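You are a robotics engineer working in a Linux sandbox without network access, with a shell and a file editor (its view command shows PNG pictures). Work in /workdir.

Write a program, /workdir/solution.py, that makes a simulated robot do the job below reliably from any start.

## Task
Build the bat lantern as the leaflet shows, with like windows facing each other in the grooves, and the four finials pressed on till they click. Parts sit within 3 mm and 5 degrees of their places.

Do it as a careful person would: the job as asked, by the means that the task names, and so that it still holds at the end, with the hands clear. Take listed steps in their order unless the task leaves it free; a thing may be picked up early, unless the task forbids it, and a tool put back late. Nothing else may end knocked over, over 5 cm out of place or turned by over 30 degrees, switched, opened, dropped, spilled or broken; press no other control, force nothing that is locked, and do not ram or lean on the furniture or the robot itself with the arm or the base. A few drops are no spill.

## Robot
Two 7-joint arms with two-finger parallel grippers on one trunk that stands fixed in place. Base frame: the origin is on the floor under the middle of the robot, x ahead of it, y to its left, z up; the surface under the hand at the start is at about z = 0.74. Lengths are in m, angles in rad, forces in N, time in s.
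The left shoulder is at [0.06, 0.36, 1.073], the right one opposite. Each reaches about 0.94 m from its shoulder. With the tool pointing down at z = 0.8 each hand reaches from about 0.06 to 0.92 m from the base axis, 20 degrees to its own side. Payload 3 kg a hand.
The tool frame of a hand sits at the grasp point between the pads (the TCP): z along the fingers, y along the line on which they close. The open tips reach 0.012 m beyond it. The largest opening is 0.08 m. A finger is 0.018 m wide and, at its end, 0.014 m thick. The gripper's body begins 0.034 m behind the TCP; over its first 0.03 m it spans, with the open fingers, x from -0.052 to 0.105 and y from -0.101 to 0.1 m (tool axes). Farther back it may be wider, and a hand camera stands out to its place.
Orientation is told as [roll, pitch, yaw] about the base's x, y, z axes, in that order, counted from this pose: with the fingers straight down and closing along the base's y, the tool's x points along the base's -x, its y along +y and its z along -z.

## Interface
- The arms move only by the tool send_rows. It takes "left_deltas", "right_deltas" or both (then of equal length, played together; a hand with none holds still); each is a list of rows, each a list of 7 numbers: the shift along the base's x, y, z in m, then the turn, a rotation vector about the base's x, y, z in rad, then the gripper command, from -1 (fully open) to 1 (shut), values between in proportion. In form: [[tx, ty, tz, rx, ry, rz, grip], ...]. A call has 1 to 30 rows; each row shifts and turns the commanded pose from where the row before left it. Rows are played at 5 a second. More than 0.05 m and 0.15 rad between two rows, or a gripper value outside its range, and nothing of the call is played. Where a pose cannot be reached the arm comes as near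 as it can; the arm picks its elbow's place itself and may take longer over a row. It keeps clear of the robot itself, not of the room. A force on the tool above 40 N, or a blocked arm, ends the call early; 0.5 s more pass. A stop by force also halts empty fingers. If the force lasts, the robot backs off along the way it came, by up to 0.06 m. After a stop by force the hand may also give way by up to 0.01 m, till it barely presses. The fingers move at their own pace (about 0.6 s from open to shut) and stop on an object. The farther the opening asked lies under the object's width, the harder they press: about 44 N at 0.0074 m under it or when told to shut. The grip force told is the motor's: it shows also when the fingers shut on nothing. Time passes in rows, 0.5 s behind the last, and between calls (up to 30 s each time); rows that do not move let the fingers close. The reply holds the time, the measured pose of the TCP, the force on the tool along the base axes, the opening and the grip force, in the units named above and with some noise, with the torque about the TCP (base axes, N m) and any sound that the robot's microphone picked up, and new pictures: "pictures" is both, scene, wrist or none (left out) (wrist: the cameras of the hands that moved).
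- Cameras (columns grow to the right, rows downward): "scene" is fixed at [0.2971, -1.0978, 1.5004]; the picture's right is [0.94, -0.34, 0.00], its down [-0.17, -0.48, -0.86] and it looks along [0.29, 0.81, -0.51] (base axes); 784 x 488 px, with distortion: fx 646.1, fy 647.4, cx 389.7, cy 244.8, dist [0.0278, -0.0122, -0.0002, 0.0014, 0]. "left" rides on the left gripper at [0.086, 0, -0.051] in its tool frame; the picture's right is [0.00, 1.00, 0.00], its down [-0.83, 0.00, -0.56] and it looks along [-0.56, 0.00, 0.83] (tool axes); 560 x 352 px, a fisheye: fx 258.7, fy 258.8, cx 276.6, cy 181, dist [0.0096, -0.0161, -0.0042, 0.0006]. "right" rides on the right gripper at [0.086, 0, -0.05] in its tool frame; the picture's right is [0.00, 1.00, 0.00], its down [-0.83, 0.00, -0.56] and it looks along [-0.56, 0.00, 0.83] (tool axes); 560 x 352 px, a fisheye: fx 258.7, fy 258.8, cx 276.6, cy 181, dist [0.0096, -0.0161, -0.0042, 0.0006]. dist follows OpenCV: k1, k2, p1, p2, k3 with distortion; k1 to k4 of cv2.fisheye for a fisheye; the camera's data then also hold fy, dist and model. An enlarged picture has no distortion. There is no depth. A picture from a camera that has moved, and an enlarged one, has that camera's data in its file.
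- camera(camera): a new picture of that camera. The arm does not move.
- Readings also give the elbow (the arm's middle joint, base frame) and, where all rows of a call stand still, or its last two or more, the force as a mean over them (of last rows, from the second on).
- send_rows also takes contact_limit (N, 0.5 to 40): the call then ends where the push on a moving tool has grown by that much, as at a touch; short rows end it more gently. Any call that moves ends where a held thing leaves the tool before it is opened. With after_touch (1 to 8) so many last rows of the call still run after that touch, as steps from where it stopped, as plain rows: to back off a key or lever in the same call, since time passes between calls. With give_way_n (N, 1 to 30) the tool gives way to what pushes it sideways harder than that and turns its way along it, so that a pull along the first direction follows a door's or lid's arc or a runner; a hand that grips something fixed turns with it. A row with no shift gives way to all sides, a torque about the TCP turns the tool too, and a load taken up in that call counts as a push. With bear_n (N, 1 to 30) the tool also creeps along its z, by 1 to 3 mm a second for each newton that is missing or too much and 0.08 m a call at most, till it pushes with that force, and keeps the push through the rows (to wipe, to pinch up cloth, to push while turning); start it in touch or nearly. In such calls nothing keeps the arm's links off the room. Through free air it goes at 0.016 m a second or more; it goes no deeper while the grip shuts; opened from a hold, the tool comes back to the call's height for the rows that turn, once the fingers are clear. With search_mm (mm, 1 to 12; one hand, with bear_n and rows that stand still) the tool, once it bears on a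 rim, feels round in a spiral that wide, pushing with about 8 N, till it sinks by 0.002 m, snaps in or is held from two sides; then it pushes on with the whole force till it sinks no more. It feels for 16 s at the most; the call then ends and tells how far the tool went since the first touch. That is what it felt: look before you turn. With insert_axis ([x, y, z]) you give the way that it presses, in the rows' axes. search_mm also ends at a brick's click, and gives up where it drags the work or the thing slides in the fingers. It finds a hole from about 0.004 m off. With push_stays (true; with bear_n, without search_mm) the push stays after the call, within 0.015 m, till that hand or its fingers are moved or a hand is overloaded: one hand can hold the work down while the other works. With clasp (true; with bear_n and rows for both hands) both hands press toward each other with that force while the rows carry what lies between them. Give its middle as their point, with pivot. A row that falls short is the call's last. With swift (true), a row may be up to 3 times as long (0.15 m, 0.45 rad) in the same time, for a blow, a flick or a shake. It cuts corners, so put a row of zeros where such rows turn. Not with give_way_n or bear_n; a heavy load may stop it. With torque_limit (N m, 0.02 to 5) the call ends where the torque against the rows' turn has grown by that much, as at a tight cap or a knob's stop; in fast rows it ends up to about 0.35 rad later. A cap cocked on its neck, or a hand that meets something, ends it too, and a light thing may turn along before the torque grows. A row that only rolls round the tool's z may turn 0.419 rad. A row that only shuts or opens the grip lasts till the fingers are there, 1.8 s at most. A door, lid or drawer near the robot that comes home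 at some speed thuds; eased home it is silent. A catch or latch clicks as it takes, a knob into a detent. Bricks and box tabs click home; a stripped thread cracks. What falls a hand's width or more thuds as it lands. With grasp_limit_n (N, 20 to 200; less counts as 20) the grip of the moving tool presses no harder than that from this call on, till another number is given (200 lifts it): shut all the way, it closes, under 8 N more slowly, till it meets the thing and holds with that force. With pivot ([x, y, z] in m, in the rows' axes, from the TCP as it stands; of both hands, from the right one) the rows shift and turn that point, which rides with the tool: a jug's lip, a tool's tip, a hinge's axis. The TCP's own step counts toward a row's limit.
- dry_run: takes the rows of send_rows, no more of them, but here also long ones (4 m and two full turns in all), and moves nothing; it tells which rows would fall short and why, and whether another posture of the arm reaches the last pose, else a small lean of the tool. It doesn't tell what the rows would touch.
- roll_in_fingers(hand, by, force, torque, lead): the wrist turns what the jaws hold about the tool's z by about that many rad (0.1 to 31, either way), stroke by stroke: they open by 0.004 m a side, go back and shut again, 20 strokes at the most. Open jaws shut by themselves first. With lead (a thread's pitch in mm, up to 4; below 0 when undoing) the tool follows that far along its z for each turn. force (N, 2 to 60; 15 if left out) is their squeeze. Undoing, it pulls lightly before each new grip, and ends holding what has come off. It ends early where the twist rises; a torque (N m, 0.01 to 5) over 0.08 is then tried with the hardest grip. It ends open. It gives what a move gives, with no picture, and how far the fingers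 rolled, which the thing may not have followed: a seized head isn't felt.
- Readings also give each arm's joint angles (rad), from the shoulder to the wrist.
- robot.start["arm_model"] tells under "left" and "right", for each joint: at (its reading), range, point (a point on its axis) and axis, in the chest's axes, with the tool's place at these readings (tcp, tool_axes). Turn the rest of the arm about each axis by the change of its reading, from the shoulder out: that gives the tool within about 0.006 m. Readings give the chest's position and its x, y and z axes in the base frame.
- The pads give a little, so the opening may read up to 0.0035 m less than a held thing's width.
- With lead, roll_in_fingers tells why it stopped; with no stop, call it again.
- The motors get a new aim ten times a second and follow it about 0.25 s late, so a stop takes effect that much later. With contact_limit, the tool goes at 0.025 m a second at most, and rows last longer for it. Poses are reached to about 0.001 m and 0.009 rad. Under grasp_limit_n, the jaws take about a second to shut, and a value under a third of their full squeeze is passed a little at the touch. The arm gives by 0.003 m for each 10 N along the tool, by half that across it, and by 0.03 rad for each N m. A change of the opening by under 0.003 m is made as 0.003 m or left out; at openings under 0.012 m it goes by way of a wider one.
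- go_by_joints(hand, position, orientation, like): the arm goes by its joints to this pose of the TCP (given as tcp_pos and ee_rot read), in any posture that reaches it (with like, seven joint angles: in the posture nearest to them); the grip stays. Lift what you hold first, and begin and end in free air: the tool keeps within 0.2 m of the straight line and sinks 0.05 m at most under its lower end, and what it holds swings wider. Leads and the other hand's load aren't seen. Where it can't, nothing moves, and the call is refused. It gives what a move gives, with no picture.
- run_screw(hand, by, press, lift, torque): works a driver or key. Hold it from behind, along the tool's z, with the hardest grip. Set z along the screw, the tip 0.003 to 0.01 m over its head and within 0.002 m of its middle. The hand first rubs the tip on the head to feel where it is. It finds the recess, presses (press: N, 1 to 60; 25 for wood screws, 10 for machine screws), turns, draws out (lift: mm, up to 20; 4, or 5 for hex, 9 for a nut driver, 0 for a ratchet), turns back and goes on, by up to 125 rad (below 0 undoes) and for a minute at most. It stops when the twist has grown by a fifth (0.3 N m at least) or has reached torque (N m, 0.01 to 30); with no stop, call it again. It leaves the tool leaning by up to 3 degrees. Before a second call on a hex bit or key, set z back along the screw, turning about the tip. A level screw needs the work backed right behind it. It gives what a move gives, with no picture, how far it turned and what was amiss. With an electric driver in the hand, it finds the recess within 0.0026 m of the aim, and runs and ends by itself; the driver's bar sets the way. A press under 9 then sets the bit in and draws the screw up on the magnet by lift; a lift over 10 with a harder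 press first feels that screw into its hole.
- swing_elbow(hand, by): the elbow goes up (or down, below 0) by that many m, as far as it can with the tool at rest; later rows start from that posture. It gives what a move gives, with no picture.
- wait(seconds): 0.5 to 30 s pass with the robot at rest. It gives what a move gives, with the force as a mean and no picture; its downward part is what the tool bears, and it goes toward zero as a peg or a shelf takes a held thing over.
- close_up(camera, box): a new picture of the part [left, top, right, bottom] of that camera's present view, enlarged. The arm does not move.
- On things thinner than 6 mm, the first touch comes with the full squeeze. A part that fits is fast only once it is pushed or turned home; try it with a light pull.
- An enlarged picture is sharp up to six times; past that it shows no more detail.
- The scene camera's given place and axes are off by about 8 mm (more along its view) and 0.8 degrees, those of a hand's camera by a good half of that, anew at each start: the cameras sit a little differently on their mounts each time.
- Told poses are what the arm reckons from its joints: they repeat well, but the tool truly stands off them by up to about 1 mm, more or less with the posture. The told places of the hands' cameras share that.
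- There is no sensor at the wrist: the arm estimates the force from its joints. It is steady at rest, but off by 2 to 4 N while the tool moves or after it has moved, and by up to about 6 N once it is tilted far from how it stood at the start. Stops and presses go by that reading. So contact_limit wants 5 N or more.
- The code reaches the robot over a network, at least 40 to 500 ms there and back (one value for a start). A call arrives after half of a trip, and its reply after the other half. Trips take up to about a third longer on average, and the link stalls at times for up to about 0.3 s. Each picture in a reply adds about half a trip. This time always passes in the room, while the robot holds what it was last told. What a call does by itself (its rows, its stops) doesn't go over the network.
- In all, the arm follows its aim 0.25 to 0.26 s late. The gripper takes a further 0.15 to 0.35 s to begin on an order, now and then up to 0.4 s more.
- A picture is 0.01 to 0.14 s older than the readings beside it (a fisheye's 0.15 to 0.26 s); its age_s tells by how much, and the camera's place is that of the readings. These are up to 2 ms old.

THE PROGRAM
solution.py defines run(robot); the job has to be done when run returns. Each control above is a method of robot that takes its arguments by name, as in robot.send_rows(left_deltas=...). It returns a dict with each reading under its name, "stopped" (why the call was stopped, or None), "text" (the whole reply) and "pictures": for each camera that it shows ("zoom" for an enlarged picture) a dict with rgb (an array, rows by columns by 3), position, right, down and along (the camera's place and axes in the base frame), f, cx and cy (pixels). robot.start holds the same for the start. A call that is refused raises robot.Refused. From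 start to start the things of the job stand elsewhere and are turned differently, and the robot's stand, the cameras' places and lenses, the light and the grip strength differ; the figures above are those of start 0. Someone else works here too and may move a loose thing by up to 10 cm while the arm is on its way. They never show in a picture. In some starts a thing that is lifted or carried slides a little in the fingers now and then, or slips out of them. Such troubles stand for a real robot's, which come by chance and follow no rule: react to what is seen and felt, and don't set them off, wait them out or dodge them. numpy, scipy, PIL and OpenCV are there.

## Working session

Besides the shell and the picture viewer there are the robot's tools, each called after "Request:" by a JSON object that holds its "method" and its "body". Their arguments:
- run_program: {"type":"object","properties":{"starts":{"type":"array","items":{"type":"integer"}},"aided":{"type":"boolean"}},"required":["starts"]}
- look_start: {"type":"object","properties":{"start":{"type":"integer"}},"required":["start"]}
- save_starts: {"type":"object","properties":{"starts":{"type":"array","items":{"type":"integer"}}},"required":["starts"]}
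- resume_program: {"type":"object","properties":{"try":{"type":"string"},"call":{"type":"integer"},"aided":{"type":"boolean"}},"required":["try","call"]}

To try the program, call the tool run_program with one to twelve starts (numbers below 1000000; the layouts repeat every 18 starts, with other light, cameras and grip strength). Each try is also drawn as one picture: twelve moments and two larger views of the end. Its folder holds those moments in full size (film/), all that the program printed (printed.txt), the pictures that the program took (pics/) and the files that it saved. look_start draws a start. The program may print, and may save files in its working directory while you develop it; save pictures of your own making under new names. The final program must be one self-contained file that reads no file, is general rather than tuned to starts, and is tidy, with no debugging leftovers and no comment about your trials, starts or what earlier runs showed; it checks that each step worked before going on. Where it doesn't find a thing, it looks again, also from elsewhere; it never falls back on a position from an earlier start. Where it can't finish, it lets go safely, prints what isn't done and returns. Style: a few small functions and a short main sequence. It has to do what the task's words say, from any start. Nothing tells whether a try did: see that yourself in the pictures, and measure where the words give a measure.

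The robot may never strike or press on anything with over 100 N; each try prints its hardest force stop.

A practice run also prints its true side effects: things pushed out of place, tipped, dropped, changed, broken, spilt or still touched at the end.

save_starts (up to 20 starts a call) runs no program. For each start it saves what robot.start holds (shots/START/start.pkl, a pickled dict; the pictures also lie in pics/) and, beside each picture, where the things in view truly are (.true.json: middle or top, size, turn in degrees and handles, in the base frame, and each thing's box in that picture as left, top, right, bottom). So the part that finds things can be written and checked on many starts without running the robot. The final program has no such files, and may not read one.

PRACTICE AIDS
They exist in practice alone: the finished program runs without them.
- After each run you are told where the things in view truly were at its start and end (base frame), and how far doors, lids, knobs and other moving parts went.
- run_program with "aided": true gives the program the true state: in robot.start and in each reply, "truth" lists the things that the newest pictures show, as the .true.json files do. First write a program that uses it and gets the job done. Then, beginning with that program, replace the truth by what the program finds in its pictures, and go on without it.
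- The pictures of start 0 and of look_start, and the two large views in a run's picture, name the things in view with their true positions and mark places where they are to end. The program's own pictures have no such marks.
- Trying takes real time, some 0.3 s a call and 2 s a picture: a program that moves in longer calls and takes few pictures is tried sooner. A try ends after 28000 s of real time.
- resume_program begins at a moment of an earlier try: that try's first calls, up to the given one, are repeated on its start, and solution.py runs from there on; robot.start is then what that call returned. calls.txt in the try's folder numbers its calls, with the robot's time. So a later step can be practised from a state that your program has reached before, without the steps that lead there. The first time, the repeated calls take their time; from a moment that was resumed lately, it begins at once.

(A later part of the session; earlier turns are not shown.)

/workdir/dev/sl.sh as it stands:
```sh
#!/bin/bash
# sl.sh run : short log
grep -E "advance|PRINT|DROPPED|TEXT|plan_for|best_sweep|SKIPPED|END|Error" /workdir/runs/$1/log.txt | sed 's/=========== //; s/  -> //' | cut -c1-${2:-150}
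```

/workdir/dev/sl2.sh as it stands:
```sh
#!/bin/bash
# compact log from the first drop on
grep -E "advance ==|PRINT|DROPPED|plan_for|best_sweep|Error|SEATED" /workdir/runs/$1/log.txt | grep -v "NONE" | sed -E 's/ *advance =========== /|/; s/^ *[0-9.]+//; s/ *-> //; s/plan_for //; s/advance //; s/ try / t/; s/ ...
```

Request:
{"method": "run_program", "body": {"starts": [56,57,58,59,60,61,62,63,64,65,66,67], "aided": true}}

```text
start 56: the program ran to its end; ended at 4388 s after 2504 calls; force stops 0; side effects: none; picture: runs/020_start56/film.png
truly, at the start (base frame, m): lantern base middle [0.657, -0.065, 0.754], turned -97.0 degrees; pillar candle middle [0.563, 0.003, 0.775], turned 70.0 degrees; grooved post middle [0.678, 0.169, 0.804], turned -97.0 degrees; bat window middle [0.676, -0.219, 0.791], turned -97.0 degrees; grooved post middle [0.669, 0.1, 0.804], turned -97.0 degrees; bat window middle [0.746, -0.228, 0.791], turned -97.0 degrees; grooved post middle [0.752, 0.16, 0.804], turned -97.0 degrees; star window middle [0.662, -0.328, 0.791], turned -97.0 degrees; grooved post middle [0.743, 0.09, 0.804], turned -97.0 degrees; star window middle [0.732, -0.337, 0.791], turned -97.0 degrees; top frame middle [0.578, -0.206, 0.758], turned -97.0 degrees; lantern roof middle [0.71, -0.44, 0.771], turned 115.0 degrees; finial middle [0.704, 0.056, 0.753], turned 22.0 degrees; finial middle [0.663, 0.018, 0.753], turned -44.0 degrees; finial middle [0.776, 0.022, 0.753], turned 34.0 degrees; finial middle [0.754, -0.156, 0.753], turned 41.0 degrees
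truly, at the end (base frame, m): lantern base middle [0.658, -0.06, 0.754], turned -99.0 degrees; pillar candle middle [0.659, -0.06, 0.785], turned 69.0 degrees; grooved post middle [0.598, -0.159, 0.765], turned 83.0 degrees; bat window middle [0.7, -0.067, 0.807], turned -95.0 degrees; grooved post middle [0.726, -0.161, 0.755], turned 3.0 degrees; bat window middle [0.585, -0.074, 0.765], turned -77.0 degrees; grooved post middle [0.625, -0.014, 0.811], turned -100.0 degrees; star window middle [0.665, -0.021, 0.807], turned 171.0 degrees; grooved post middle [0.705, -0.027, 0.811], turned 171.0 degrees; star window middle [0.66, -0.141, 0.758], turned 140.0 degrees; top frame middle [0.605, -0.164, 0.777], turned 18.0 degrees; lantern roof middle [0.71, -0.441, 0.771], turned 115.0 degrees; finial middle [0.705, -0.027, 0.871], turned 42.0 degrees; finial middle [0.473, -0.002, 0.751], turned -109.0 degrees; finial middle [0.558, -0.166, 0.757], turned -161.0 degrees; finial middle [0.746, -0.151, 0.753], turned -132.0 degrees
the finial did not stay where it was put
the finial has moved
the star window has moved
the fingers met something beside the top frame
the fingers met something beside the finial
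the fingers met something beside the finial
the finial has moved
the finial has not clicked
the finial has not clicked
the finial has not clicked
the fingers met something beside the finial
the finial has not clicked
the finial has not clicked
the finial has not clicked
the finial has not clicked
the finial has not clicked
the finial has not clicked
the finial has not clicked
the fingers met something beside the finial
the finial has not clicked
the finial has not clicked
the finial has not clicked
the finial has not clicked
the finial has not clicked
the finial has not clicked
the finial has not clicked
the fingers met something beside the finial
the fingers met something beside the finial
the finial has not clicked
the finial has not clicked
the finial has not clicked
the finial has not clicked
the finial has not clicked
the finial has not clicked
the finial has not clicked
the fingers met something beside the finial
the finial is not where it was seen
place = self.recognise(arm, kind, guesses)
                                                                 ~~~~~~~~~~~~~~^^^^^^^^^^^^^^^^^^^^
  File "solution.py", line 1016, in recognise
    views = [arm.look(around)] + (self.side_views(arm, around) if self.base.seated else [])
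             ~~~~~~~~^^^^^^^^
  File "solution.py", line 675, in look
    picture = self.robot.close_up(camera=self.side, box=box)["pictures"]["zoom"]
              ~~~~~~~~~~~~~~~~~~~^^^^^^^^^^^^^^^^^^^^^^^^^^^
  File "solution.py", line 1459, in call
    if time.time() - _T0 > _CAP: raise RuntimeError('real time cap')
                                 ^^^^^^^^^^^^^^^^^^^^^^^^^^^^^^^^^^^
RuntimeError: real time cap

start 57: the program ran to its end; ended at 1514 s after 803 calls; force stops 0; side effects: none; picture: runs/020_start57/film.png
truly, at the start (base frame, m): lantern base middle [0.76, 0.07, 0.754], turned -90.0 degrees; pillar candle middle [0.871, 0.336, 0.775], turned 145.0 degrees; grooved post middle [0.75, 0.305, 0.804], turned -90.0 degrees; bat window middle [0.799, -0.08, 0.791], turned -90.0 degrees; grooved post middle [0.75, 0.235, 0.804], turned -90.0 degrees; bat window middle [0.869, -0.08, 0.791], turned -90.0 degrees; grooved post middle [0.825, 0.305, 0.804], turned -90.0 degrees; star window middle [0.799, -0.19, 0.791], turned -90.0 degrees; grooved post middle [0.825, 0.235, 0.804], turned -90.0 degrees; star window middle [0.869, -0.19, 0.791], turned -90.0 degrees; top frame middle [0.7, -0.08, 0.758], turned -90.0 degrees; lantern roof middle [0.803, -0.288, 0.771], turned -126.0 degrees; finial middle [0.817, 0.272, 0.753], turned 58.0 degrees; finial middle [0.61, 0.277, 0.747], turned 103.0 degrees; finial middle [0.642, 0.339, 0.753], turned 7.0 degrees; finial middle [0.772, 0.27, 0.753], turned 23.0 degrees
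truly, at the end (base frame, m): lantern base middle [0.757, 0.07, 0.754], turned -93.0 degrees; grooved post middle [0.715, 0.032, 0.811], turned -93.0 degrees; bat window middle [0.797, 0.068, 0.807], turned -93.0 degrees; grooved post middle [0.795, 0.028, 0.811], turned -3.0 degrees; bat window middle [0.717, 0.072, 0.807], turned -93.0 degrees; grooved post middle [0.719, 0.112, 0.811], turned -93.0 degrees; star window middle [0.759, 0.11, 0.807], turned 177.0 degrees; grooved post middle [0.799, 0.108, 0.811], turned 177.0 degrees; star window middle [0.754, 0.029, 0.807], turned -3.0 degrees; top frame middle [0.757, 0.07, 0.857], turned -93.0 degrees; lantern roof middle [0.758, 0.07, 0.879], turned -93.0 degrees; finial middle [0.799, 0.108, 0.871], turned 25.0 degrees; finial middle [0.795, 0.028, 0.871], turned -122.0 degrees; finial middle [0.719, 0.112, 0.871], turned 11.0 degrees; finial middle [0.715, 0.032, 0.871], turned -101.0 degrees
the candle was let fall
the right arm cannot reach that far
the finial was let fall
the finial was let fall
the roof was let fall
The lantern is built.

start 58: the program ran to its end; ended at 1349 s after 588 calls; force stops 0; side effects: none; picture: runs/020_start58/film.png
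truly, at the start (base frame, m): lantern base middle [0.66, -0.08, 0.754], turned -90.0 degrees; pillar candle middle [0.54, 0.054, 0.775], turned 57.0 degrees; grooved post middle [0.65, 0.155, 0.804], turned -90.0 degrees; bat window middle [0.699, -0.23, 0.791], turned -90.0 degrees; grooved post middle [0.65, 0.085, 0.804], turned -90.0 degrees; bat window middle [0.769, -0.23, 0.791], turned -90.0 degrees; grooved post middle [0.725, 0.155, 0.804], turned -90.0 degrees; star window middle [0.699, -0.34, 0.791], turned -90.0 degrees; grooved post middle [0.725, 0.085, 0.804], turned -90.0 degrees; star window middle [0.769, -0.34, 0.791], turned -90.0 degrees; top frame middle [0.6, -0.23, 0.758], turned -90.0 degrees; lantern roof middle [0.638, -0.37, 0.771], turned -173.0 degrees; finial middle [0.812, 0.046, 0.753], turned -37.0 degrees; finial middle [0.685, 0.306, 0.747], turned 111.0 degrees; finial middle [0.528, -0.018, 0.753], turned 54.0 degrees; finial middle [0.703, 0.227, 0.753], turned 18.0 degrees
truly, at the end (base frame, m): lantern base middle [0.659, -0.08, 0.754], turned -90.0 degrees; pillar candle middle [0.659, -0.08, 0.785], turned 66.0 degrees; grooved post middle [0.619, -0.12, 0.811], turned -90.0 degrees; bat window middle [0.699, -0.08, 0.807], turned -90.0 degrees; grooved post middle [0.699, -0.12, 0.811], turned -90.0 degrees; bat window middle [0.619, -0.081, 0.807], turned -90.0 degrees; grooved post middle [0.619, -0.04, 0.811], turned -89.0 degrees; star window middle [0.659, -0.04, 0.807], turned -180.0 degrees; grooved post middle [0.699, -0.04, 0.811], turned 180.0 degrees; star window middle [0.659, -0.12, 0.807], turned -180.0 degrees; top frame middle [0.659, -0.08, 0.857], turned 0.0 degrees; lantern roof middle [0.659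, -0.08, 0.88], turned 90.0 degrees; finial middle [0.699, -0.04, 0.871], turned -86.0 degrees; finial middle [0.619, -0.12, 0.871], turned -121.0 degrees; finial middle [0.699, -0.12, 0.871], turned -103.0 degrees; finial middle [0.619, -0.04, 0.871], turned 97.0 degrees
the post was let fall
the post slipped out of the fingers
the top frame was let fall
the roof slipped out of the fingers
The lantern is built.

start 59: the program ran to its end; ended at 1459 s after 724 calls; force stops 0; side effects: none; picture: runs/020_start59/film.png
truly, at the start (base frame, m): lantern base middle [0.696, 0.019, 0.754], turned -90.0 degrees; pillar candle middle [0.603, 0.396, 0.772], turned 5.0 degrees; grooved post middle [0.686, 0.254, 0.804], turned -90.0 degrees; bat window middle [0.736, -0.131, 0.791], turned -90.0 degrees; grooved post middle [0.686, 0.184, 0.804], turned -90.0 degrees; bat window middle [0.807, -0.131, 0.791], turned -90.0 degrees; grooved post middle [0.761, 0.254, 0.804], turned -90.0 degrees; star window middle [0.736, -0.241, 0.791], turned -90.0 degrees; grooved post middle [0.761, 0.184, 0.804], turned -90.0 degrees; star window middle [0.807, -0.241, 0.791], turned -90.0 degrees; top frame middle [0.637, -0.132, 0.758], turned -90.0 degrees; lantern roof middle [0.64, -0.333, 0.771], turned -54.0 degrees; finial middle [0.797, 0.171, 0.753], turned -49.0 degrees; finial middle [0.603, 0.27, 0.753], turned 61.0 degrees; finial middle [0.792, 0.26, 0.753], turned -59.0 degrees; finial middle [0.669, 0.358, 0.753], turned -7.0 degrees
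truly, at the end (base frame, m): lantern base middle [0.695, 0.016, 0.754], turned -90.0 degrees; pillar candle middle [0.695, 0.017, 0.785], turned 177.0 degrees; grooved post middle [0.655, -0.024, 0.811], turned -90.0 degrees; bat window middle [0.735, 0.017, 0.807], turned -90.0 degrees; grooved post middle [0.736, -0.023, 0.811], turned -90.0 degrees; bat window middle [0.656, 0.016, 0.807], turned -90.0 degrees; grooved post middle [0.655, 0.056, 0.811], turned -89.0 degrees; star window middle [0.696, 0.057, 0.807], turned -179.0 degrees; grooved post middle [0.735, 0.057, 0.811], turned 179.0 degrees; star window middle [0.696, -0.024, 0.807], turned -180.0 degrees; top frame middle [0.695, 0.017, 0.857], turned -90.0 degrees; lantern roof middle [0.695, 0.017, 0.879], turned -90.0 degrees; finial middle [0.736, -0.023, 0.871], turned 76.0 degrees; finial middle [0.735, 0.057, 0.871], turned 75.0 degrees; finial middle [0.655, 0.056, 0.871], turned 128.0 degrees; finial middle [0.655, -0.024, 0.871], turned 83.0 degrees
the candle was let fall
the top frame was let fall
the finial is not where it was seen
the finial was let fall
the finial is not where it was seen
the roof was let fall
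The lantern is built.

start 60: the program ran to its end; ended at 1048 s after 596 calls; force stops 0; side effects: none; picture: runs/020_start60/film.png
truly, at the start (base frame, m): lantern base middle [0.626, 0.048, 0.754], turned -93.0 degrees; pillar candle middle [0.682, 0.339, 0.775], turned -109.0 degrees; grooved post middle [0.626, 0.283, 0.804], turned -93.0 degrees; bat window middle [0.658, -0.103, 0.791], turned -93.0 degrees; grooved post middle [0.623, 0.213, 0.804], turned -93.0 degrees; bat window middle [0.728, -0.107, 0.791], turned -93.0 degrees; grooved post middle [0.701, 0.28, 0.804], turned -93.0 degrees; star window middle [0.653, -0.213, 0.791], turned -93.0 degrees; grooved post middle [0.698, 0.21, 0.804], turned -93.0 degrees; star window middle [0.724, -0.216, 0.791], turned -93.0 degrees; top frame middle [0.559, -0.099, 0.758], turned -93.0 degrees; lantern roof middle [0.513, -0.221, 0.771], turned -110.0 degrees; finial middle [0.547, 0.038, 0.753], turned 48.0 degrees; finial middle [0.748, 0.276, 0.753], turned -108.0 degrees; finial middle [0.512, 0.041, 0.753], turned -44.0 degrees; finial middle [0.593, 0.358, 0.753], turned 4.0 degrees
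truly, at the end (base frame, m): lantern base middle [0.626, 0.048, 0.754], turned -92.0 degrees; grooved post middle [0.585, 0.01, 0.811], turned -93.0 degrees; grooved post middle [0.665, 0.006, 0.811], turned -92.0 degrees; bat window middle [0.586, 0.05, 0.807], turned -92.0 degrees; grooved post middle [0.588, 0.09, 0.811], turned -92.0 degrees; star window middle [0.628, 0.089, 0.807], turned 177.0 degrees; grooved post middle [0.668, 0.086, 0.811], turned 178.0 degrees; star window middle [0.625, 0.008, 0.807], turned 177.0 degrees; top frame middle [0.626, 0.048, 0.857], turned -92.0 degrees; lantern roof middle [0.626, 0.048, 0.879], turned 177.0 degrees; finial middle [0.665, 0.006, 0.871], turned 76.0 degrees; finial middle [0.588, 0.09, 0.871], turned -42.0 degrees; finial middle [0.668, 0.086, 0.871], turned 124.0 degrees; finial middle [0.584, 0.01, 0.871], turned 103.0 degrees
the finial did not stay where it was put
the top frame was let fall
the finial did not stay where it was put
the finial was let fall
The lantern is built.

start 61: the program ran to its end; ended at 2150 s after 1141 calls; force stops 1, the hardest at 40 N; side effects: none; picture: runs/020_start61/film.png
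truly, at the start (base frame, m): lantern base middle [0.654, -0.01, 0.754], turned -87.0 degrees; pillar candle middle [0.651, 0.101, 0.775], turned -6.0 degrees; grooved post middle [0.633, 0.224, 0.804], turned -87.0 degrees; bat window middle [0.702, -0.158, 0.791], turned -87.0 degrees; grooved post middle [0.636, 0.154, 0.804], turned -87.0 degrees; bat window middle [0.772, -0.154, 0.791], turned -87.0 degrees; grooved post middle [0.708, 0.228, 0.804], turned -87.0 degrees; star window middle [0.707, -0.268, 0.791], turned -87.0 degrees; grooved post middle [0.711, 0.158, 0.804], turned -87.0 degrees; star window middle [0.775, -0.264, 0.791], turned -87.0 degrees; top frame middle [0.601, -0.163, 0.758], turned -87.0 degrees; lantern roof middle [0.671, -0.374, 0.771], turned -126.0 degrees; finial middle [0.687, 0.272, 0.753], turned 72.0 degrees; finial middle [0.735, 0.085, 0.753], turned -1.0 degrees; finial middle [0.672, 0.324, 0.753], turned -45.0 degrees; finial middle [0.764, 0.309, 0.753], turned 13.0 degrees
truly, at the end (base frame, m): lantern base middle [0.653, -0.006, 0.754], turned -85.0 degrees; pillar candle middle [0.654, -0.006, 0.785], turned -31.0 degrees; grooved post middle [0.617, -0.049, 0.811], turned -85.0 degrees; bat window middle [0.694, -0.002, 0.807], turned -85.0 degrees; grooved post middle [0.697, -0.043, 0.811], turned -85.0 degrees; bat window middle [0.613, -0.009, 0.807], turned -86.0 degrees; grooved post middle [0.61, 0.03, 0.811], turned -85.0 degrees; star window middle [0.65, 0.034, 0.807], turned -175.0 degrees; grooved post middle [0.69, 0.037, 0.811], turned -175.0 degrees; star window middle [0.656, -0.045, 0.807], turned -175.0 degrees; top frame middle [0.653, -0.006, 0.857], turned -85.0 degrees; lantern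 roof middle [0.332, -0.147, 0.758], turned 134.0 degrees; finial middle [0.69, 0.037, 0.871], turned 19.0 degrees; finial middle [0.697, -0.043, 0.871], turned 21.0 degrees; finial middle [0.61, 0.03, 0.871], turned -164.0 degrees; finial middle [0.617, -0.049, 0.871], turned 74.0 degrees
the finial is not where it was seen
the finial slipped out of the fingers
the fingers met something beside the finial
the finial did not stay where it was put
the roof was let fall
Not done: roof

start 62: the program ran to its end; ended at 1191 s after 601 calls; force stops 0; side effects: none; picture: runs/020_start62/film.png
truly, at the start (base frame, m): lantern base middle [0.634, 0.028, 0.754], turned -88.0 degrees; pillar candle middle [0.731, 0.084, 0.775], turned 73.0 degrees; grooved post middle [0.616, 0.262, 0.804], turned -88.0 degrees; bat window middle [0.679, -0.121, 0.791], turned -88.0 degrees; grooved post middle [0.618, 0.192, 0.804], turned -88.0 degrees; bat window middle [0.749, -0.118, 0.791], turned -88.0 degrees; grooved post middle [0.691, 0.265, 0.804], turned -88.0 degrees; star window middle [0.683, -0.231, 0.791], turned -88.0 degrees; grooved post middle [0.693, 0.195, 0.804], turned -88.0 degrees; star window middle [0.753, -0.228, 0.791], turned -88.0 degrees; top frame middle [0.58, -0.124, 0.758], turned -88.0 degrees; lantern roof middle [0.529, -0.263, 0.771], turned 163.0 degrees; finial middle [0.772, 0.277, 0.753], turned -28.0 degrees; finial middle [0.648, 0.149, 0.753], turned -3.0 degrees; finial middle [0.531, -0.049, 0.753], turned -26.0 degrees; finial middle [0.537, 0.307, 0.753], turned 51.0 degrees
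truly, at the end (base frame, m): lantern base middle [0.635, 0.028, 0.754], turned -88.0 degrees; grooved post middle [0.597, -0.013, 0.811], turned -88.0 degrees; bat window middle [0.676, 0.03, 0.807], turned -87.0 degrees; grooved post middle [0.677, -0.01, 0.811], turned -86.0 degrees; bat window middle [0.595, 0.027, 0.807], turned -87.0 degrees; grooved post middle [0.594, 0.066, 0.811], turned -87.0 degrees; star window middle [0.633, 0.068, 0.807], turned -177.0 degrees; grooved post middle [0.674, 0.07, 0.811], turned -178.0 degrees; star window middle [0.637, -0.012, 0.807], turned -178.0 degrees; top frame middle [0.636, 0.028, 0.857], turned -87.0 degrees; lantern roof middle [0.636, 0.029, 0.879], turned 93.0 degrees; finial middle [0.594, 0.066, 0.871], turned -4.0 degrees; finial middle [0.677, -0.01, 0.871], turned -5.0 degrees; finial middle [0.674, 0.07, 0.871], turned 58.0 degrees; finial middle [0.597, -0.014, 0.871], turned -36.0 degrees
the top frame was let fall
the finial did not stay where it was put
The lantern is built.

start 63: the program ran to its end; ended at 1175 s after 577 calls; force stops 0; side effects: none; picture: runs/020_start63/film.png
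truly, at the start (base frame, m): lantern base middle [0.589, -0.114, 0.754], turned -97.0 degrees; pillar candle middle [0.704, 0.199, 0.775], turned 176.0 degrees; grooved post middle [0.606, 0.121, 0.804], turned -97.0 degrees; bat window middle [0.611, -0.267, 0.791], turned -97.0 degrees; grooved post middle [0.598, 0.051, 0.804], turned -97.0 degrees; bat window middle [0.681, -0.275, 0.791], turned -97.0 degrees; grooved post middle [0.681, 0.112, 0.804], turned -97.0 degrees; star window middle [0.598, -0.376, 0.791], turned -97.0 degrees; grooved post middle [0.673, 0.043, 0.804], turned -97.0 degrees; star window middle [0.668, -0.385, 0.791], turned -97.0 degrees; top frame middle [0.513, -0.256, 0.758], turned -97.0 degrees; lantern roof middle [0.401, -0.354, 0.769], turned 79.0 degrees; finial middle [0.517, -0.008, 0.753], turned -72.0 degrees; finial middle [0.762, 0.098, 0.753], turned -23.0 degrees; finial middle [0.667, -0.167, 0.753], turned -56.0 degrees; finial middle [0.645, 0.237, 0.753], turned 13.0 degrees
truly, at the end (base frame, m): lantern base middle [0.589, -0.115, 0.754], turned -97.0 degrees; pillar candle middle [0.589, -0.114, 0.785], turned -172.0 degrees; grooved post middle [0.545, -0.149, 0.811], turned -7.0 degrees; grooved post middle [0.624, -0.159, 0.811], turned -97.0 degrees; bat window middle [0.549, -0.11, 0.807], turned -97.0 degrees; grooved post middle [0.554, -0.07, 0.811], turned -97.0 degrees; star window middle [0.594, -0.075, 0.807], turned 173.0 degrees; grooved post middle [0.634, -0.08, 0.811], turned -8.0 degrees; star window middle [0.584, -0.155, 0.807], turned 173.0 degrees; top frame middle [0.589, -0.115, 0.857], turned 173.0 degrees; lantern roof middle [0.589, -0.115, 0.88], turned 83.0 degrees; finial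 middle [0.624, -0.159, 0.871], turned -18.0 degrees; finial middle [0.634, -0.08, 0.871], turned 46.0 degrees; finial middle [0.545, -0.149, 0.871], turned 147.0 degrees; finial middle [0.554, -0.07, 0.871], turned 9.0 degrees
the post was let fall
the finial is not between the fingers
The lantern is built.

start 64: the program ran to its end; ended at 1050 s after 566 calls; force stops 0; side effects: none; picture: runs/020_start64/film.png
truly, at the start (base frame, m): lantern base middle [0.66, -0.03, 0.754], turned -90.0 degrees; pillar candle middle [0.767, -0.003, 0.775], turned -21.0 degrees; grooved post middle [0.65, 0.205, 0.804], turned -90.0 degrees; bat window middle [0.699, -0.18, 0.791], turned -90.0 degrees; grooved post middle [0.65, 0.135, 0.804], turned -90.0 degrees; bat window middle [0.77, -0.18, 0.791], turned -90.0 degrees; grooved post middle [0.725, 0.205, 0.804], turned -90.0 degrees; star window middle [0.699, -0.29, 0.791], turned -90.0 degrees; grooved post middle [0.725, 0.135, 0.804], turned -90.0 degrees; star window middle [0.77, -0.29, 0.791], turned -90.0 degrees; top frame middle [0.6, -0.18, 0.758], turned -90.0 degrees; lantern roof middle [0.556, -0.307, 0.771], turned 160.0 degrees; finial middle [0.504, 0.181, 0.747], turned 126.0 degrees; finial middle [0.668, 0.081, 0.753], turned 33.0 degrees; finial middle [0.762, 0.188, 0.753], turned -34.0 degrees; finial middle [0.579, -0.077, 0.753], turned 44.0 degrees
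truly, at the end (base frame, m): lantern base middle [0.659, -0.03, 0.754], turned -89.0 degrees; pillar candle middle [0.658, -0.029, 0.785], turned -28.0 degrees; grooved post middle [0.619, -0.07, 0.811], turned -90.0 degrees; bat window middle [0.699, -0.03, 0.807], turned -89.0 degrees; grooved post middle [0.699, -0.069, 0.811], turned -89.0 degrees; bat window middle [0.619, -0.03, 0.807], turned -90.0 degrees; grooved post middle [0.618, 0.01, 0.811], turned -89.0 degrees; star window middle [0.658, 0.011, 0.807], turned -179.0 degrees; grooved post middle [0.698, 0.011, 0.811], turned -179.0 degrees; star window middle [0.659, -0.07, 0.807], turned -180.0 degrees; top frame middle [0.658, -0.03, 0.857], turned -90.0 degrees; lantern roof middle [0.658, -0.03, 0.879], turned 90.0 degrees; finial middle [0.619, -0.07, 0.871], turned -104.0 degrees; finial middle [0.699, -0.069, 0.871], turned 41.0 degrees; finial middle [0.618, 0.01, 0.871], turned 14.0 degrees; finial middle [0.698, 0.011, 0.871], turned 109.0 degrees
the fingers met something beside the finial
the roof was let fall
The lantern is built.

start 65: the program ran to its end; ended at 1090 s after 572 calls; force stops 0; side effects: none; picture: runs/020_start65/film.png
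truly, at the start (base frame, m): lantern base middle [0.731, -0.053, 0.754], turned -93.0 degrees; pillar candle middle [0.611, 0.089, 0.775], turned -84.0 degrees; grooved post middle [0.734, 0.183, 0.804], turned -93.0 degrees; bat window middle [0.762, -0.205, 0.791], turned -93.0 degrees; grooved post middle [0.73, 0.113, 0.804], turned -93.0 degrees; bat window middle [0.832, -0.208, 0.791], turned -93.0 degrees; grooved post middle [0.809, 0.178, 0.804], turned -93.0 degrees; star window middle [0.756, -0.314, 0.791], turned -93.0 degrees; grooved post middle [0.805, 0.109, 0.804], turned -93.0 degrees; star window middle [0.826, -0.318, 0.791], turned -93.0 degrees; top frame middle [0.663, -0.199, 0.758], turned -93.0 degrees; lantern roof middle [0.724, -0.43, 0.77], turned 42.0 degrees; finial middle [0.772, 0.026, 0.753], turned -34.0 degrees; finial middle [0.831, 0.285, 0.753], turned 1.0 degrees; finial middle [0.833, -0.01, 0.753], turned -69.0 degrees; finial middle [0.681, 0.233, 0.753], turned -63.0 degrees
truly, at the end (base frame, m): lantern base middle [0.732, -0.052, 0.754], turned -93.0 degrees; pillar candle middle [0.733, -0.053, 0.785], turned -95.0 degrees; grooved post middle [0.69, -0.09, 0.811], turned -93.0 degrees; bat window middle [0.772, -0.055, 0.807], turned -93.0 degrees; grooved post middle [0.77, -0.095, 0.811], turned -93.0 degrees; bat window middle [0.692, -0.05, 0.807], turned -93.0 degrees; grooved post middle [0.694, -0.01, 0.811], turned -93.0 degrees; star window middle [0.734, -0.013, 0.807], turned 177.0 degrees; grooved post middle [0.774, -0.015, 0.811], turned -93.0 degrees; star window middle [0.73, -0.093, 0.807], turned 177.0 degrees; top frame middle [0.732, -0.053, 0.857], turned -93.0 degrees; lantern roof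 middle [0.732, -0.053, 0.879], turned -3.0 degrees; finial middle [0.774, -0.015, 0.871], turned 76.0 degrees; finial middle [0.69, -0.09, 0.871], turned 170.0 degrees; finial middle [0.77, -0.095, 0.871], turned 67.0 degrees; finial middle [0.694, -0.01, 0.871], turned -150.0 degrees
the top frame was let fall
the roof was let fall
The lantern is built.

start 66: the program ran to its end; ended at 1219 s after 589 calls; force stops 0; side effects: none; picture: runs/020_start66/film.png
truly, at the start (base frame, m): lantern base middle [0.671, -0.012, 0.754], turned -90.0 degrees; pillar candle middle [0.57, 0.145, 0.775], turned -144.0 degrees; grooved post middle [0.659, 0.223, 0.804], turned -90.0 degrees; bat window middle [0.71, -0.162, 0.791], turned -90.0 degrees; grooved post middle [0.66, 0.153, 0.804], turned -90.0 degrees; bat window middle [0.781, -0.162, 0.791], turned -90.0 degrees; grooved post middle [0.734, 0.223, 0.804], turned -90.0 degrees; star window middle [0.711, -0.272, 0.791], turned -90.0 degrees; grooved post middle [0.735, 0.153, 0.804], turned -90.0 degrees; star window middle [0.781, -0.272, 0.791], turned -90.0 degrees; top frame middle [0.611, -0.163, 0.758], turned -90.0 degrees; lantern roof middle [0.617, -0.377, 0.771], turned -139.0 degrees; finial middle [0.77, 0.031, 0.753], turned -56.0 degrees; finial middle [0.64, 0.277, 0.753], turned -42.0 degrees; finial middle [0.801, 0.092, 0.753], turned -41.0 degrees; finial middle [0.731, 0.071, 0.753], turned -53.0 degrees
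truly, at the end (base frame, m): lantern base middle [0.671, -0.012, 0.754], turned -90.0 degrees; pillar candle middle [0.672, -0.011, 0.785], turned -152.0 degrees; grooved post middle [0.632, -0.052, 0.811], turned -91.0 degrees; bat window middle [0.712, -0.012, 0.807], turned -90.0 degrees; grooved post middle [0.712, -0.051, 0.811], turned -89.0 degrees; bat window middle [0.631, -0.012, 0.807], turned -90.0 degrees; grooved post middle [0.631, 0.028, 0.811], turned -90.0 degrees; star window middle [0.671, 0.029, 0.807], turned -180.0 degrees; grooved post middle [0.711, 0.029, 0.811], turned -180.0 degrees; star window middle [0.672, -0.051, 0.807], turned -180.0 degrees; top frame middle [0.672, -0.012, 0.857], turned -90.0 degrees; lantern roof middle [0.672, -0.012, 0.88], turned 90.0 degrees; finial middle [0.711, 0.029, 0.871], turned 106.0 degrees; finial middle [0.631, 0.028, 0.871], turned 106.0 degrees; finial middle [0.712, -0.051, 0.871], turned -13.0 degrees; finial middle [0.632, -0.052, 0.871], turned 16.0 degrees
the top frame was let fall
the roof was let fall
The lantern is built.

start 67: the program ran to its end; ended at 1219 s after 648 calls; force stops 0; side effects: none; picture: runs/020_start67/film.png
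truly, at the start (base frame, m): lantern base middle [0.708, -0.058, 0.754], turned -90.0 degrees; pillar candle middle [0.822, -0.047, 0.775], turned 131.0 degrees; grooved post middle [0.697, 0.177, 0.804], turned -90.0 degrees; bat window middle [0.748, -0.208, 0.791], turned -90.0 degrees; grooved post middle [0.698, 0.107, 0.804], turned -90.0 degrees; bat window middle [0.819, -0.207, 0.791], turned -90.0 degrees; grooved post middle [0.772, 0.177, 0.804], turned -90.0 degrees; star window middle [0.749, -0.318, 0.791], turned -90.0 degrees; grooved post middle [0.773, 0.107, 0.804], turned -90.0 degrees; star window middle [0.819, -0.317, 0.791], turned -90.0 degrees; top frame middle [0.649, -0.208, 0.758], turned -90.0 degrees; lantern roof middle [0.702, -0.33, 0.771], turned 92.0 degrees; finial middle [0.6, 0.224, 0.753], turned 52.0 degrees; finial middle [0.809, 0.013, 0.753], turned 29.0 degrees; finial middle [0.727, 0.282, 0.753], turned 51.0 degrees; finial middle [0.823, 0.217, 0.753], turned -37.0 degrees
truly, at the end (base frame, m): lantern base middle [0.709, -0.06, 0.754], turned -91.0 degrees; grooved post middle [0.668, -0.099, 0.811], turned -91.0 degrees; grooved post middle [0.748, -0.1, 0.811], turned -91.0 degrees; bat window middle [0.669, -0.058, 0.807], turned -91.0 degrees; grooved post middle [0.67, -0.019, 0.811], turned -92.0 degrees; star window middle [0.71, -0.02, 0.807], turned 179.0 degrees; grooved post middle [0.75, -0.02, 0.811], turned 179.0 degrees; star window middle [0.708, -0.099, 0.807], turned 179.0 degrees; top frame middle [0.709, -0.059, 0.857], turned -1.0 degrees; lantern roof middle [0.71, -0.06, 0.879], turned -1.0 degrees; finial middle [0.67, -0.019, 0.871], turned 131.0 degrees; finial middle [0.748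, -0.1, 0.871], turned 57.0 degrees; finial middle [0.668, -0.099, 0.871], turned 138.0 degrees; finial middle [0.75, -0.02, 0.871], turned 76.0 degrees
the candle was let fall
the post was let fall
the top frame was let fall
the finial has moved
the finial was let fall
the roof was let fall
The lantern is built.
```

```bash
cd /workdir; dev/sl.sh 020_start56 170 | grep -v NONE | awk '/top frame #10/{f=1} f' | head -40; grep -h -A4 MATTEST runs/020_*/log.txt | grep -E "5.5\}" | cut -c1-170; grep -h "find_board" runs/020_*/log.txt | awk '$1>200' | cut -c1-170
```

```text
 694.8 advance top frame #10 try 1 call 359
 694.8 plan_for top frame w23 right 82/0>81/0 seat cost 1.8 goal [657.0, -63.0, 856.0]
 714.1 PRINT the fingers met something beside the top frame
 720.0 advance top frame #10 try 2 call 368
 735.4 advance top frame #10 try 3 call 381
 735.4 plan_for top frame w23 left -98/0>-98/0 seat cost 3.5 goal [657.0, -63.0, 856.0]
 776.9 advance SEATED
 776.9 advance finial #11 try 1 call 401
 776.9 plan_for finial w15 right 136/-6>0/0 aside cost 22.9 goal [452.0, -81.0, 747.0]
 800.6 PRINT the fingers met something beside the finial
 806.5 advance finial #11 try 2 call 413
 823.0 advance finial #11 try 3 call 426
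 823.0 plan_for finial w15 right 136/-7>0/0 aside cost 26.2 goal [452.0, -81.0, 747.0]
 838.8 PRINT the fingers met something beside the finial
 844.4 advance finial #11 try 4 call 437
 860.4 advance finial #11 try 5 call 450
 860.4 advance finial #12 try 2 call 450
 860.4 plan_for finial w15 left -59/-31>-30/29 aside cost 12.9 goal [486.0, 76.0, 741.0]
 871.7 PRINT the finial has moved
 876.9 advance finial #12 try 3 call 456
 876.9 plan_for finial w23 left 24/12>-90/0 aside cost 25.8 goal [473.0, 77.0, 747.0]
 909.1 advance finial #12 try 4 call 473
 909.1 plan_for finial w15 left 0/44>-90/-30 aside cost 13.0 goal [499.0, 199.0, 741.0]
 939.7 advance finial #12 try 5 call 490
 939.7 plan_for finial w15 right 26/0>29/0 aside cost 13.9 goal [463.0, -81.0, 739.0]
 972.4 advance finial #12 try 6 call 508
 972.4 plan_for finial w15 right 24/0>29/0 aside cost 13.5 goal [463.0, -81.0, 739.0]
 998.4 advance finial #12 try 7 call 525
 998.4 plan_for finial w15 left -32/1>-30/0 aside cost 13.9 goal [447.0, -200.0, 739.0]
1030.5 advance finial #13 try 1 call 543
1030.5 plan_for finial w23 right -137/9>90/15 aside cost 26.2 goal [452.0, -81.0, 747.0]
1075.0 advance finial #13 try 2 call 563
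1075.0 plan_for finial w15 left 179/-29>-30/44 aside cost 13.3 goal [502.0, 195.0, 741.0]
1115.2 advance finial #13 try 3 call 583
1115.2 plan_for finial w15 left -28/1>-99/0 seat cost 3.4 goal [611.0, -97.0, 860.0]
1155.4 advance off 4.6
1155.4 advance finial #13 try 4 call 601
1155.4 plan_for finial w15 right 22/-14>80/-15 seat cost 5.0 goal [612.0, -96.0, 860.0]
1206.2 advance off 1.8
1206.2 advance finial #13 try 5 call 623
 359.8       play l {'contact_limit': 5.5} err [35.59, -0.36, -0.31] [0.1, -0.06, -0.31] z 759.5 F [1.7, -0.1, 0.6] w 0.0 stopped in row 4 touchan
 466.4       play l {'contact_limit': 5.5} err [36.08, -0.64, 0.49] [-0.13, 0.01, -0.19] z 761.1 F [0.6, 0.3, 0.2] w 0.0 stopped in row 4 touchan
 323.1       play l {'contact_limit': 5.5} err [36.95, 0.36, -0.17] [-0.1, 0.06, -0.02] z 760.4 F [1.8, 0.0, 0.1] w 0.0 stopped in row 4 touchan
 373.8   -> find_board [656.3, -66.6, 745.1] rpy[-0.0, 0.0, -7.4] moved [-0.21, -0.15, -0.16] [-0.02, 0.01, 0.09]
1454.2   -> find_board [655.8, -66.1, 745.3] rpy[-0.0, 0.0, -7.4] moved [-0.71, 0.35, 0.02] [-0.02, 0.03, 0.03]
2161.9   -> find_board [656.0, -65.9, 745.2] rpy[-0.0, 0.0, -7.4] moved [-0.49, 0.5, -0.1] [-0.02, 0.02, 0.03]
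2223.7   -> find_board [656.0, -65.8, 745.2] rpy[-0.0, 0.0, -7.4] moved [-0.52, 0.66, -0.09] [-0.02, 0.02, 0.05]
2817.2   -> find_board [656.0, -66.1, 745.2] rpy[-0.0, 0.0, -7.4] moved [-0.58, 0.36, -0.08] [-0.02, 0.02, 0.03]
 748.2   -> find_board [759.3, 70.3, 746.1] rpy[0.0, 0.0, -0.1] moved [0.2, 0.67, -0.15] [0.02, 0.02, 0.03]
 797.9   -> find_board [759.2, 70.4, 746.1] rpy[-0.0, 0.0, -0.0] moved [0.07, 0.76, -0.15] [0.0, 0.02, 0.04]
 483.1   -> find_board [658.0, -81.4, 745.7] rpy[0.0, 0.0, 0.0] moved [-1.11, 0.43, -0.34] [-0.01, 0.02, 0.06]
1533.8   -> find_board [653.0, -10.3, 745.8] rpy[-0.0, 0.0, 2.7] moved [-0.27, 0.45, -0.06] [-0.01, 0.01, -0.05]
1657.5   -> find_board [653.0, -10.4, 745.7] rpy[-0.0, 0.0, 2.7] moved [-0.27, 0.35, -0.13] [-0.01, 0.01, -0.06]
1755.5   -> find_board [652.9, -10.5, 745.7] rpy[-0.0, 0.0, 2.7] moved [-0.36, 0.33, -0.21] [-0.0, 0.01, -0.03]
1826.5   -> find_board [652.9, -10.4, 745.7] rpy[-0.0, 0.0, 2.7] moved [-0.33, 0.39, -0.22] [-0.0, 0.01, -0.05]
1902.9   -> find_board [652.9, -10.1, 745.5] rpy[-0.0, 0.0, 2.7] moved [-0.33, 0.71, -0.37] [0.01, 0.02, -0.04]
1956.8   -> find_board [652.7, -10.4, 745.5] rpy[-0.0, 0.0, 2.7] moved [-0.54, 0.37, -0.39] [0.0, 0.02, -0.04]
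2028.3   -> find_board [652.8, -10.4, 745.4] rpy[-0.0, 0.0, 2.7] moved [-0.43, 0.37, -0.43] [0.01, 0.02, -0.03]
2093.2   -> find_board [652.9, -10.2, 745.4] rpy[0.0, 0.0, 2.7] moved [-0.33, 0.58, -0.48] [0.03, 0.02, -0.04]
2145.0   -> find_board [652.9, -10.2, 745.5] rpy[-0.0, 0.0, 2.7] moved [-0.37, 0.62, -0.35] [0.01, 0.02, -0.05]
 970.2   -> find_board [588.3, -113.8, 745.3] rpy[0.0, 0.0, -6.5] moved [-0.48, 0.41, -0.19] [0.02, 0.02, 0.06]
 337.1   -> find_board [656.8, -29.6, 745.8] rpy[0.0, 0.0, 0.2] moved [-1.58, -0.18, -0.17] [0.01, 0.02, 0.2]
```

```bash
cd /workdir && dev/sl2.sh 020_start61 200 | awk '/roof #15/{f=1} f' | head -16
```

```text
roof #15 t1 c551 roof w13 right 53/-8>4/0 seat cost 2.7 goal [654, -12, 854]  DROPPED roof [655, -40, 905] frac 0.90  ! the roof was let fall 
roof #15 t2 c564 
roof #15 t3 c577 
roof #15 t4 c598 
roof #15 t5 c611 
roof #15 t6 c624 
roof #15 t7 c637 
roof #15 t8 c650 
roof #15 t9 c663 
roof #15 t10 c676 
roof #15 t11 c689 
roof #15 t12 c702 
roof #15 t13 c715 
roof #15 t14 c728 
roof #15 t15 c741 
roof #15 t16 c754 
```

```bash
cd /workdir && grep -E "calibrate|find_board" runs/020_start56/log.txt | head -3 | cut -c1-220;  dev/sl.sh 020_start56 130 | grep -v NONE | awk '/top frame #10/{exit} 1' | grep -vE "SEATED|seat cost" | head -32; awk '$1>694 && $1<740' runs/020_start56/log.txt | grep -v "LANTERN" | cut -c1-220 | head -14
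```

```text
  26.2   -> calibrate mount [-1.2, 0.5, 5.1] rpy[0.4, 0.4, -0.1] base [656.6, -65.3, 746.9] rpy[0.0, 0.0, -7.5]TRUTH d[-0.4, -0.3, 0.9] yaw -97.0 tilt 0
  45.4   -> calibrate mount [-2.7, -0.7, 17.8] rpy[-0.2, 0.2, -0.3] base [656.9, -65.0, 745.6] rpy[0.0, 0.0, -7.4]TRUTH d[-0.1, -0.0, -0.4] yaw -97.0 tilt 0
  58.8   -> find_board [656.5, -66.4, 745.3] rpy[0.0, 0.0, -7.5] moved [-0.34, -1.41, -0.34] [0.01, 0.02, -0.09]
   0.0 advance base #0 try 1 call 0
  79.0 advance finial #14 try 1 call 54
  79.0 plan_for finial w15 right 49/-1>0/0 aside cost 22.3 goal [462.0, -2.0, 747.0]
 118.2 PRINT the finial did not stay where it was put
 124.0 advance finial #14 try 2 call 75
 135.1 advance candle #1 try 1 call 88
 169.5 advance post #2 try 1 call 109
 215.9       TEXT ['the right tool went since the first touch: [0.0003, -0.0031, -0.0011]']
 220.8 advance post #3 try 1 call 131
 261.8 advance post #4 try 1 call 153
 307.0       TEXT ['the left tool went since the first touch: [0.0019, -0.001, -0.0009]']
 311.9 advance post #5 try 1 call 172
 373.8 advance bat window #6 try 1 call 205
 418.9 advance bat window #7 try 1 call 228
 465.7 advance finial #12 try 1 call 252
 465.7 plan_for finial w15 right 140/39>0/-14 aside cost 13.7 goal [481.0, 77.0, 741.0]
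 474.5 PRINT the finial has moved
 479.8 advance star window #8 try 1 call 257
 526.0 advance star window #9 try 1 call 280
 577.6 advance off 5.5
 577.6 advance star window #9 try 2 call 304
 625.9 advance off 4.4
 625.9 advance star window #9 try 3 call 329
 639.6 PRINT the star window has moved
 644.8 advance star window #9 try 4 call 336
 694.8       play r {} err [-0.4, 0.3, -2.0] [0.0, 0.0, 0.0] z 891.4 F [0.9, -0.2, -0.9] w 0.0126 
 694.8    nof#158 STAR sh 0.67 (0.67/104 0.64/171) moved [-0.45, -0.8, -1.32] [1.4, -0.5, 0.4] at [650.5, -102.7, 760.8] rpy[1.5, -0.3, -8.6] TRUTH d[-1.9, -0.8, -1.2] yaw 171.0 tilt 2
 694.8   -> advance SEATED
 694.8 advance =========== top frame #10 try 1 call 359
 694.8   -> plan_for top frame w23 right 82/0>81/0 seat cost 1.8 goal [657.0, -63.0, 856.0]
 706.7    nof#159 FRAME sh 0.94 (0.94/739) moved [0.37, 1.68, 0.46] [0.03, 0.14, 0.14] at [577.9, -205.7, 757.7] rpy[0.0, 0.2, -7.3] TRUTH d[-0.1, 0.3, -0.3] yaw -97.0 tilt 0
 713.1       play r {'contact_limit': 7} err [0.02, -1.35, 7.34] [0.09, -0.05, -0.05] z 775.2 F [0.0, -1.8, 2.4] w 0.0336 stopped in row 4 touchan
 714.1 PRINT the fingers met something beside the top frame
 720.0 advance =========== top frame #10 try 2 call 368
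 720.0 search ['top frame']
 725.2    rest1#161 FRAME sh 0.85 (0.87/739 0.83/810) moved [0.0, 0.0, 0.0] [0.0, 0.0, 0.0] at [577.7, -202.8, 757.3] rpy[0.1, -0.2, -8.9] TRUTH d[-0.3, 0.2, -0.7] yaw -99.0 tilt 0
 735.4    nof#162 FRAME sh 0.83 (0.83/739 0.83/739) moved [0.22, 0.06, 0.94] [-0.56, 0.47, -0.06] at [577.9, -202.7, 758.3] rpy[-0.5, 0.2, -9.0] TRUTH d[-0.1, 0.3, 0.3] yaw -99.0 tilt 0
 735.4 advance =========== top frame #10 try 3 call 381
 735.4   -> plan_for top frame w23 left -98/0>-98/0 seat cost 3.5 goal [657.0, -63.0, 856.0]
```

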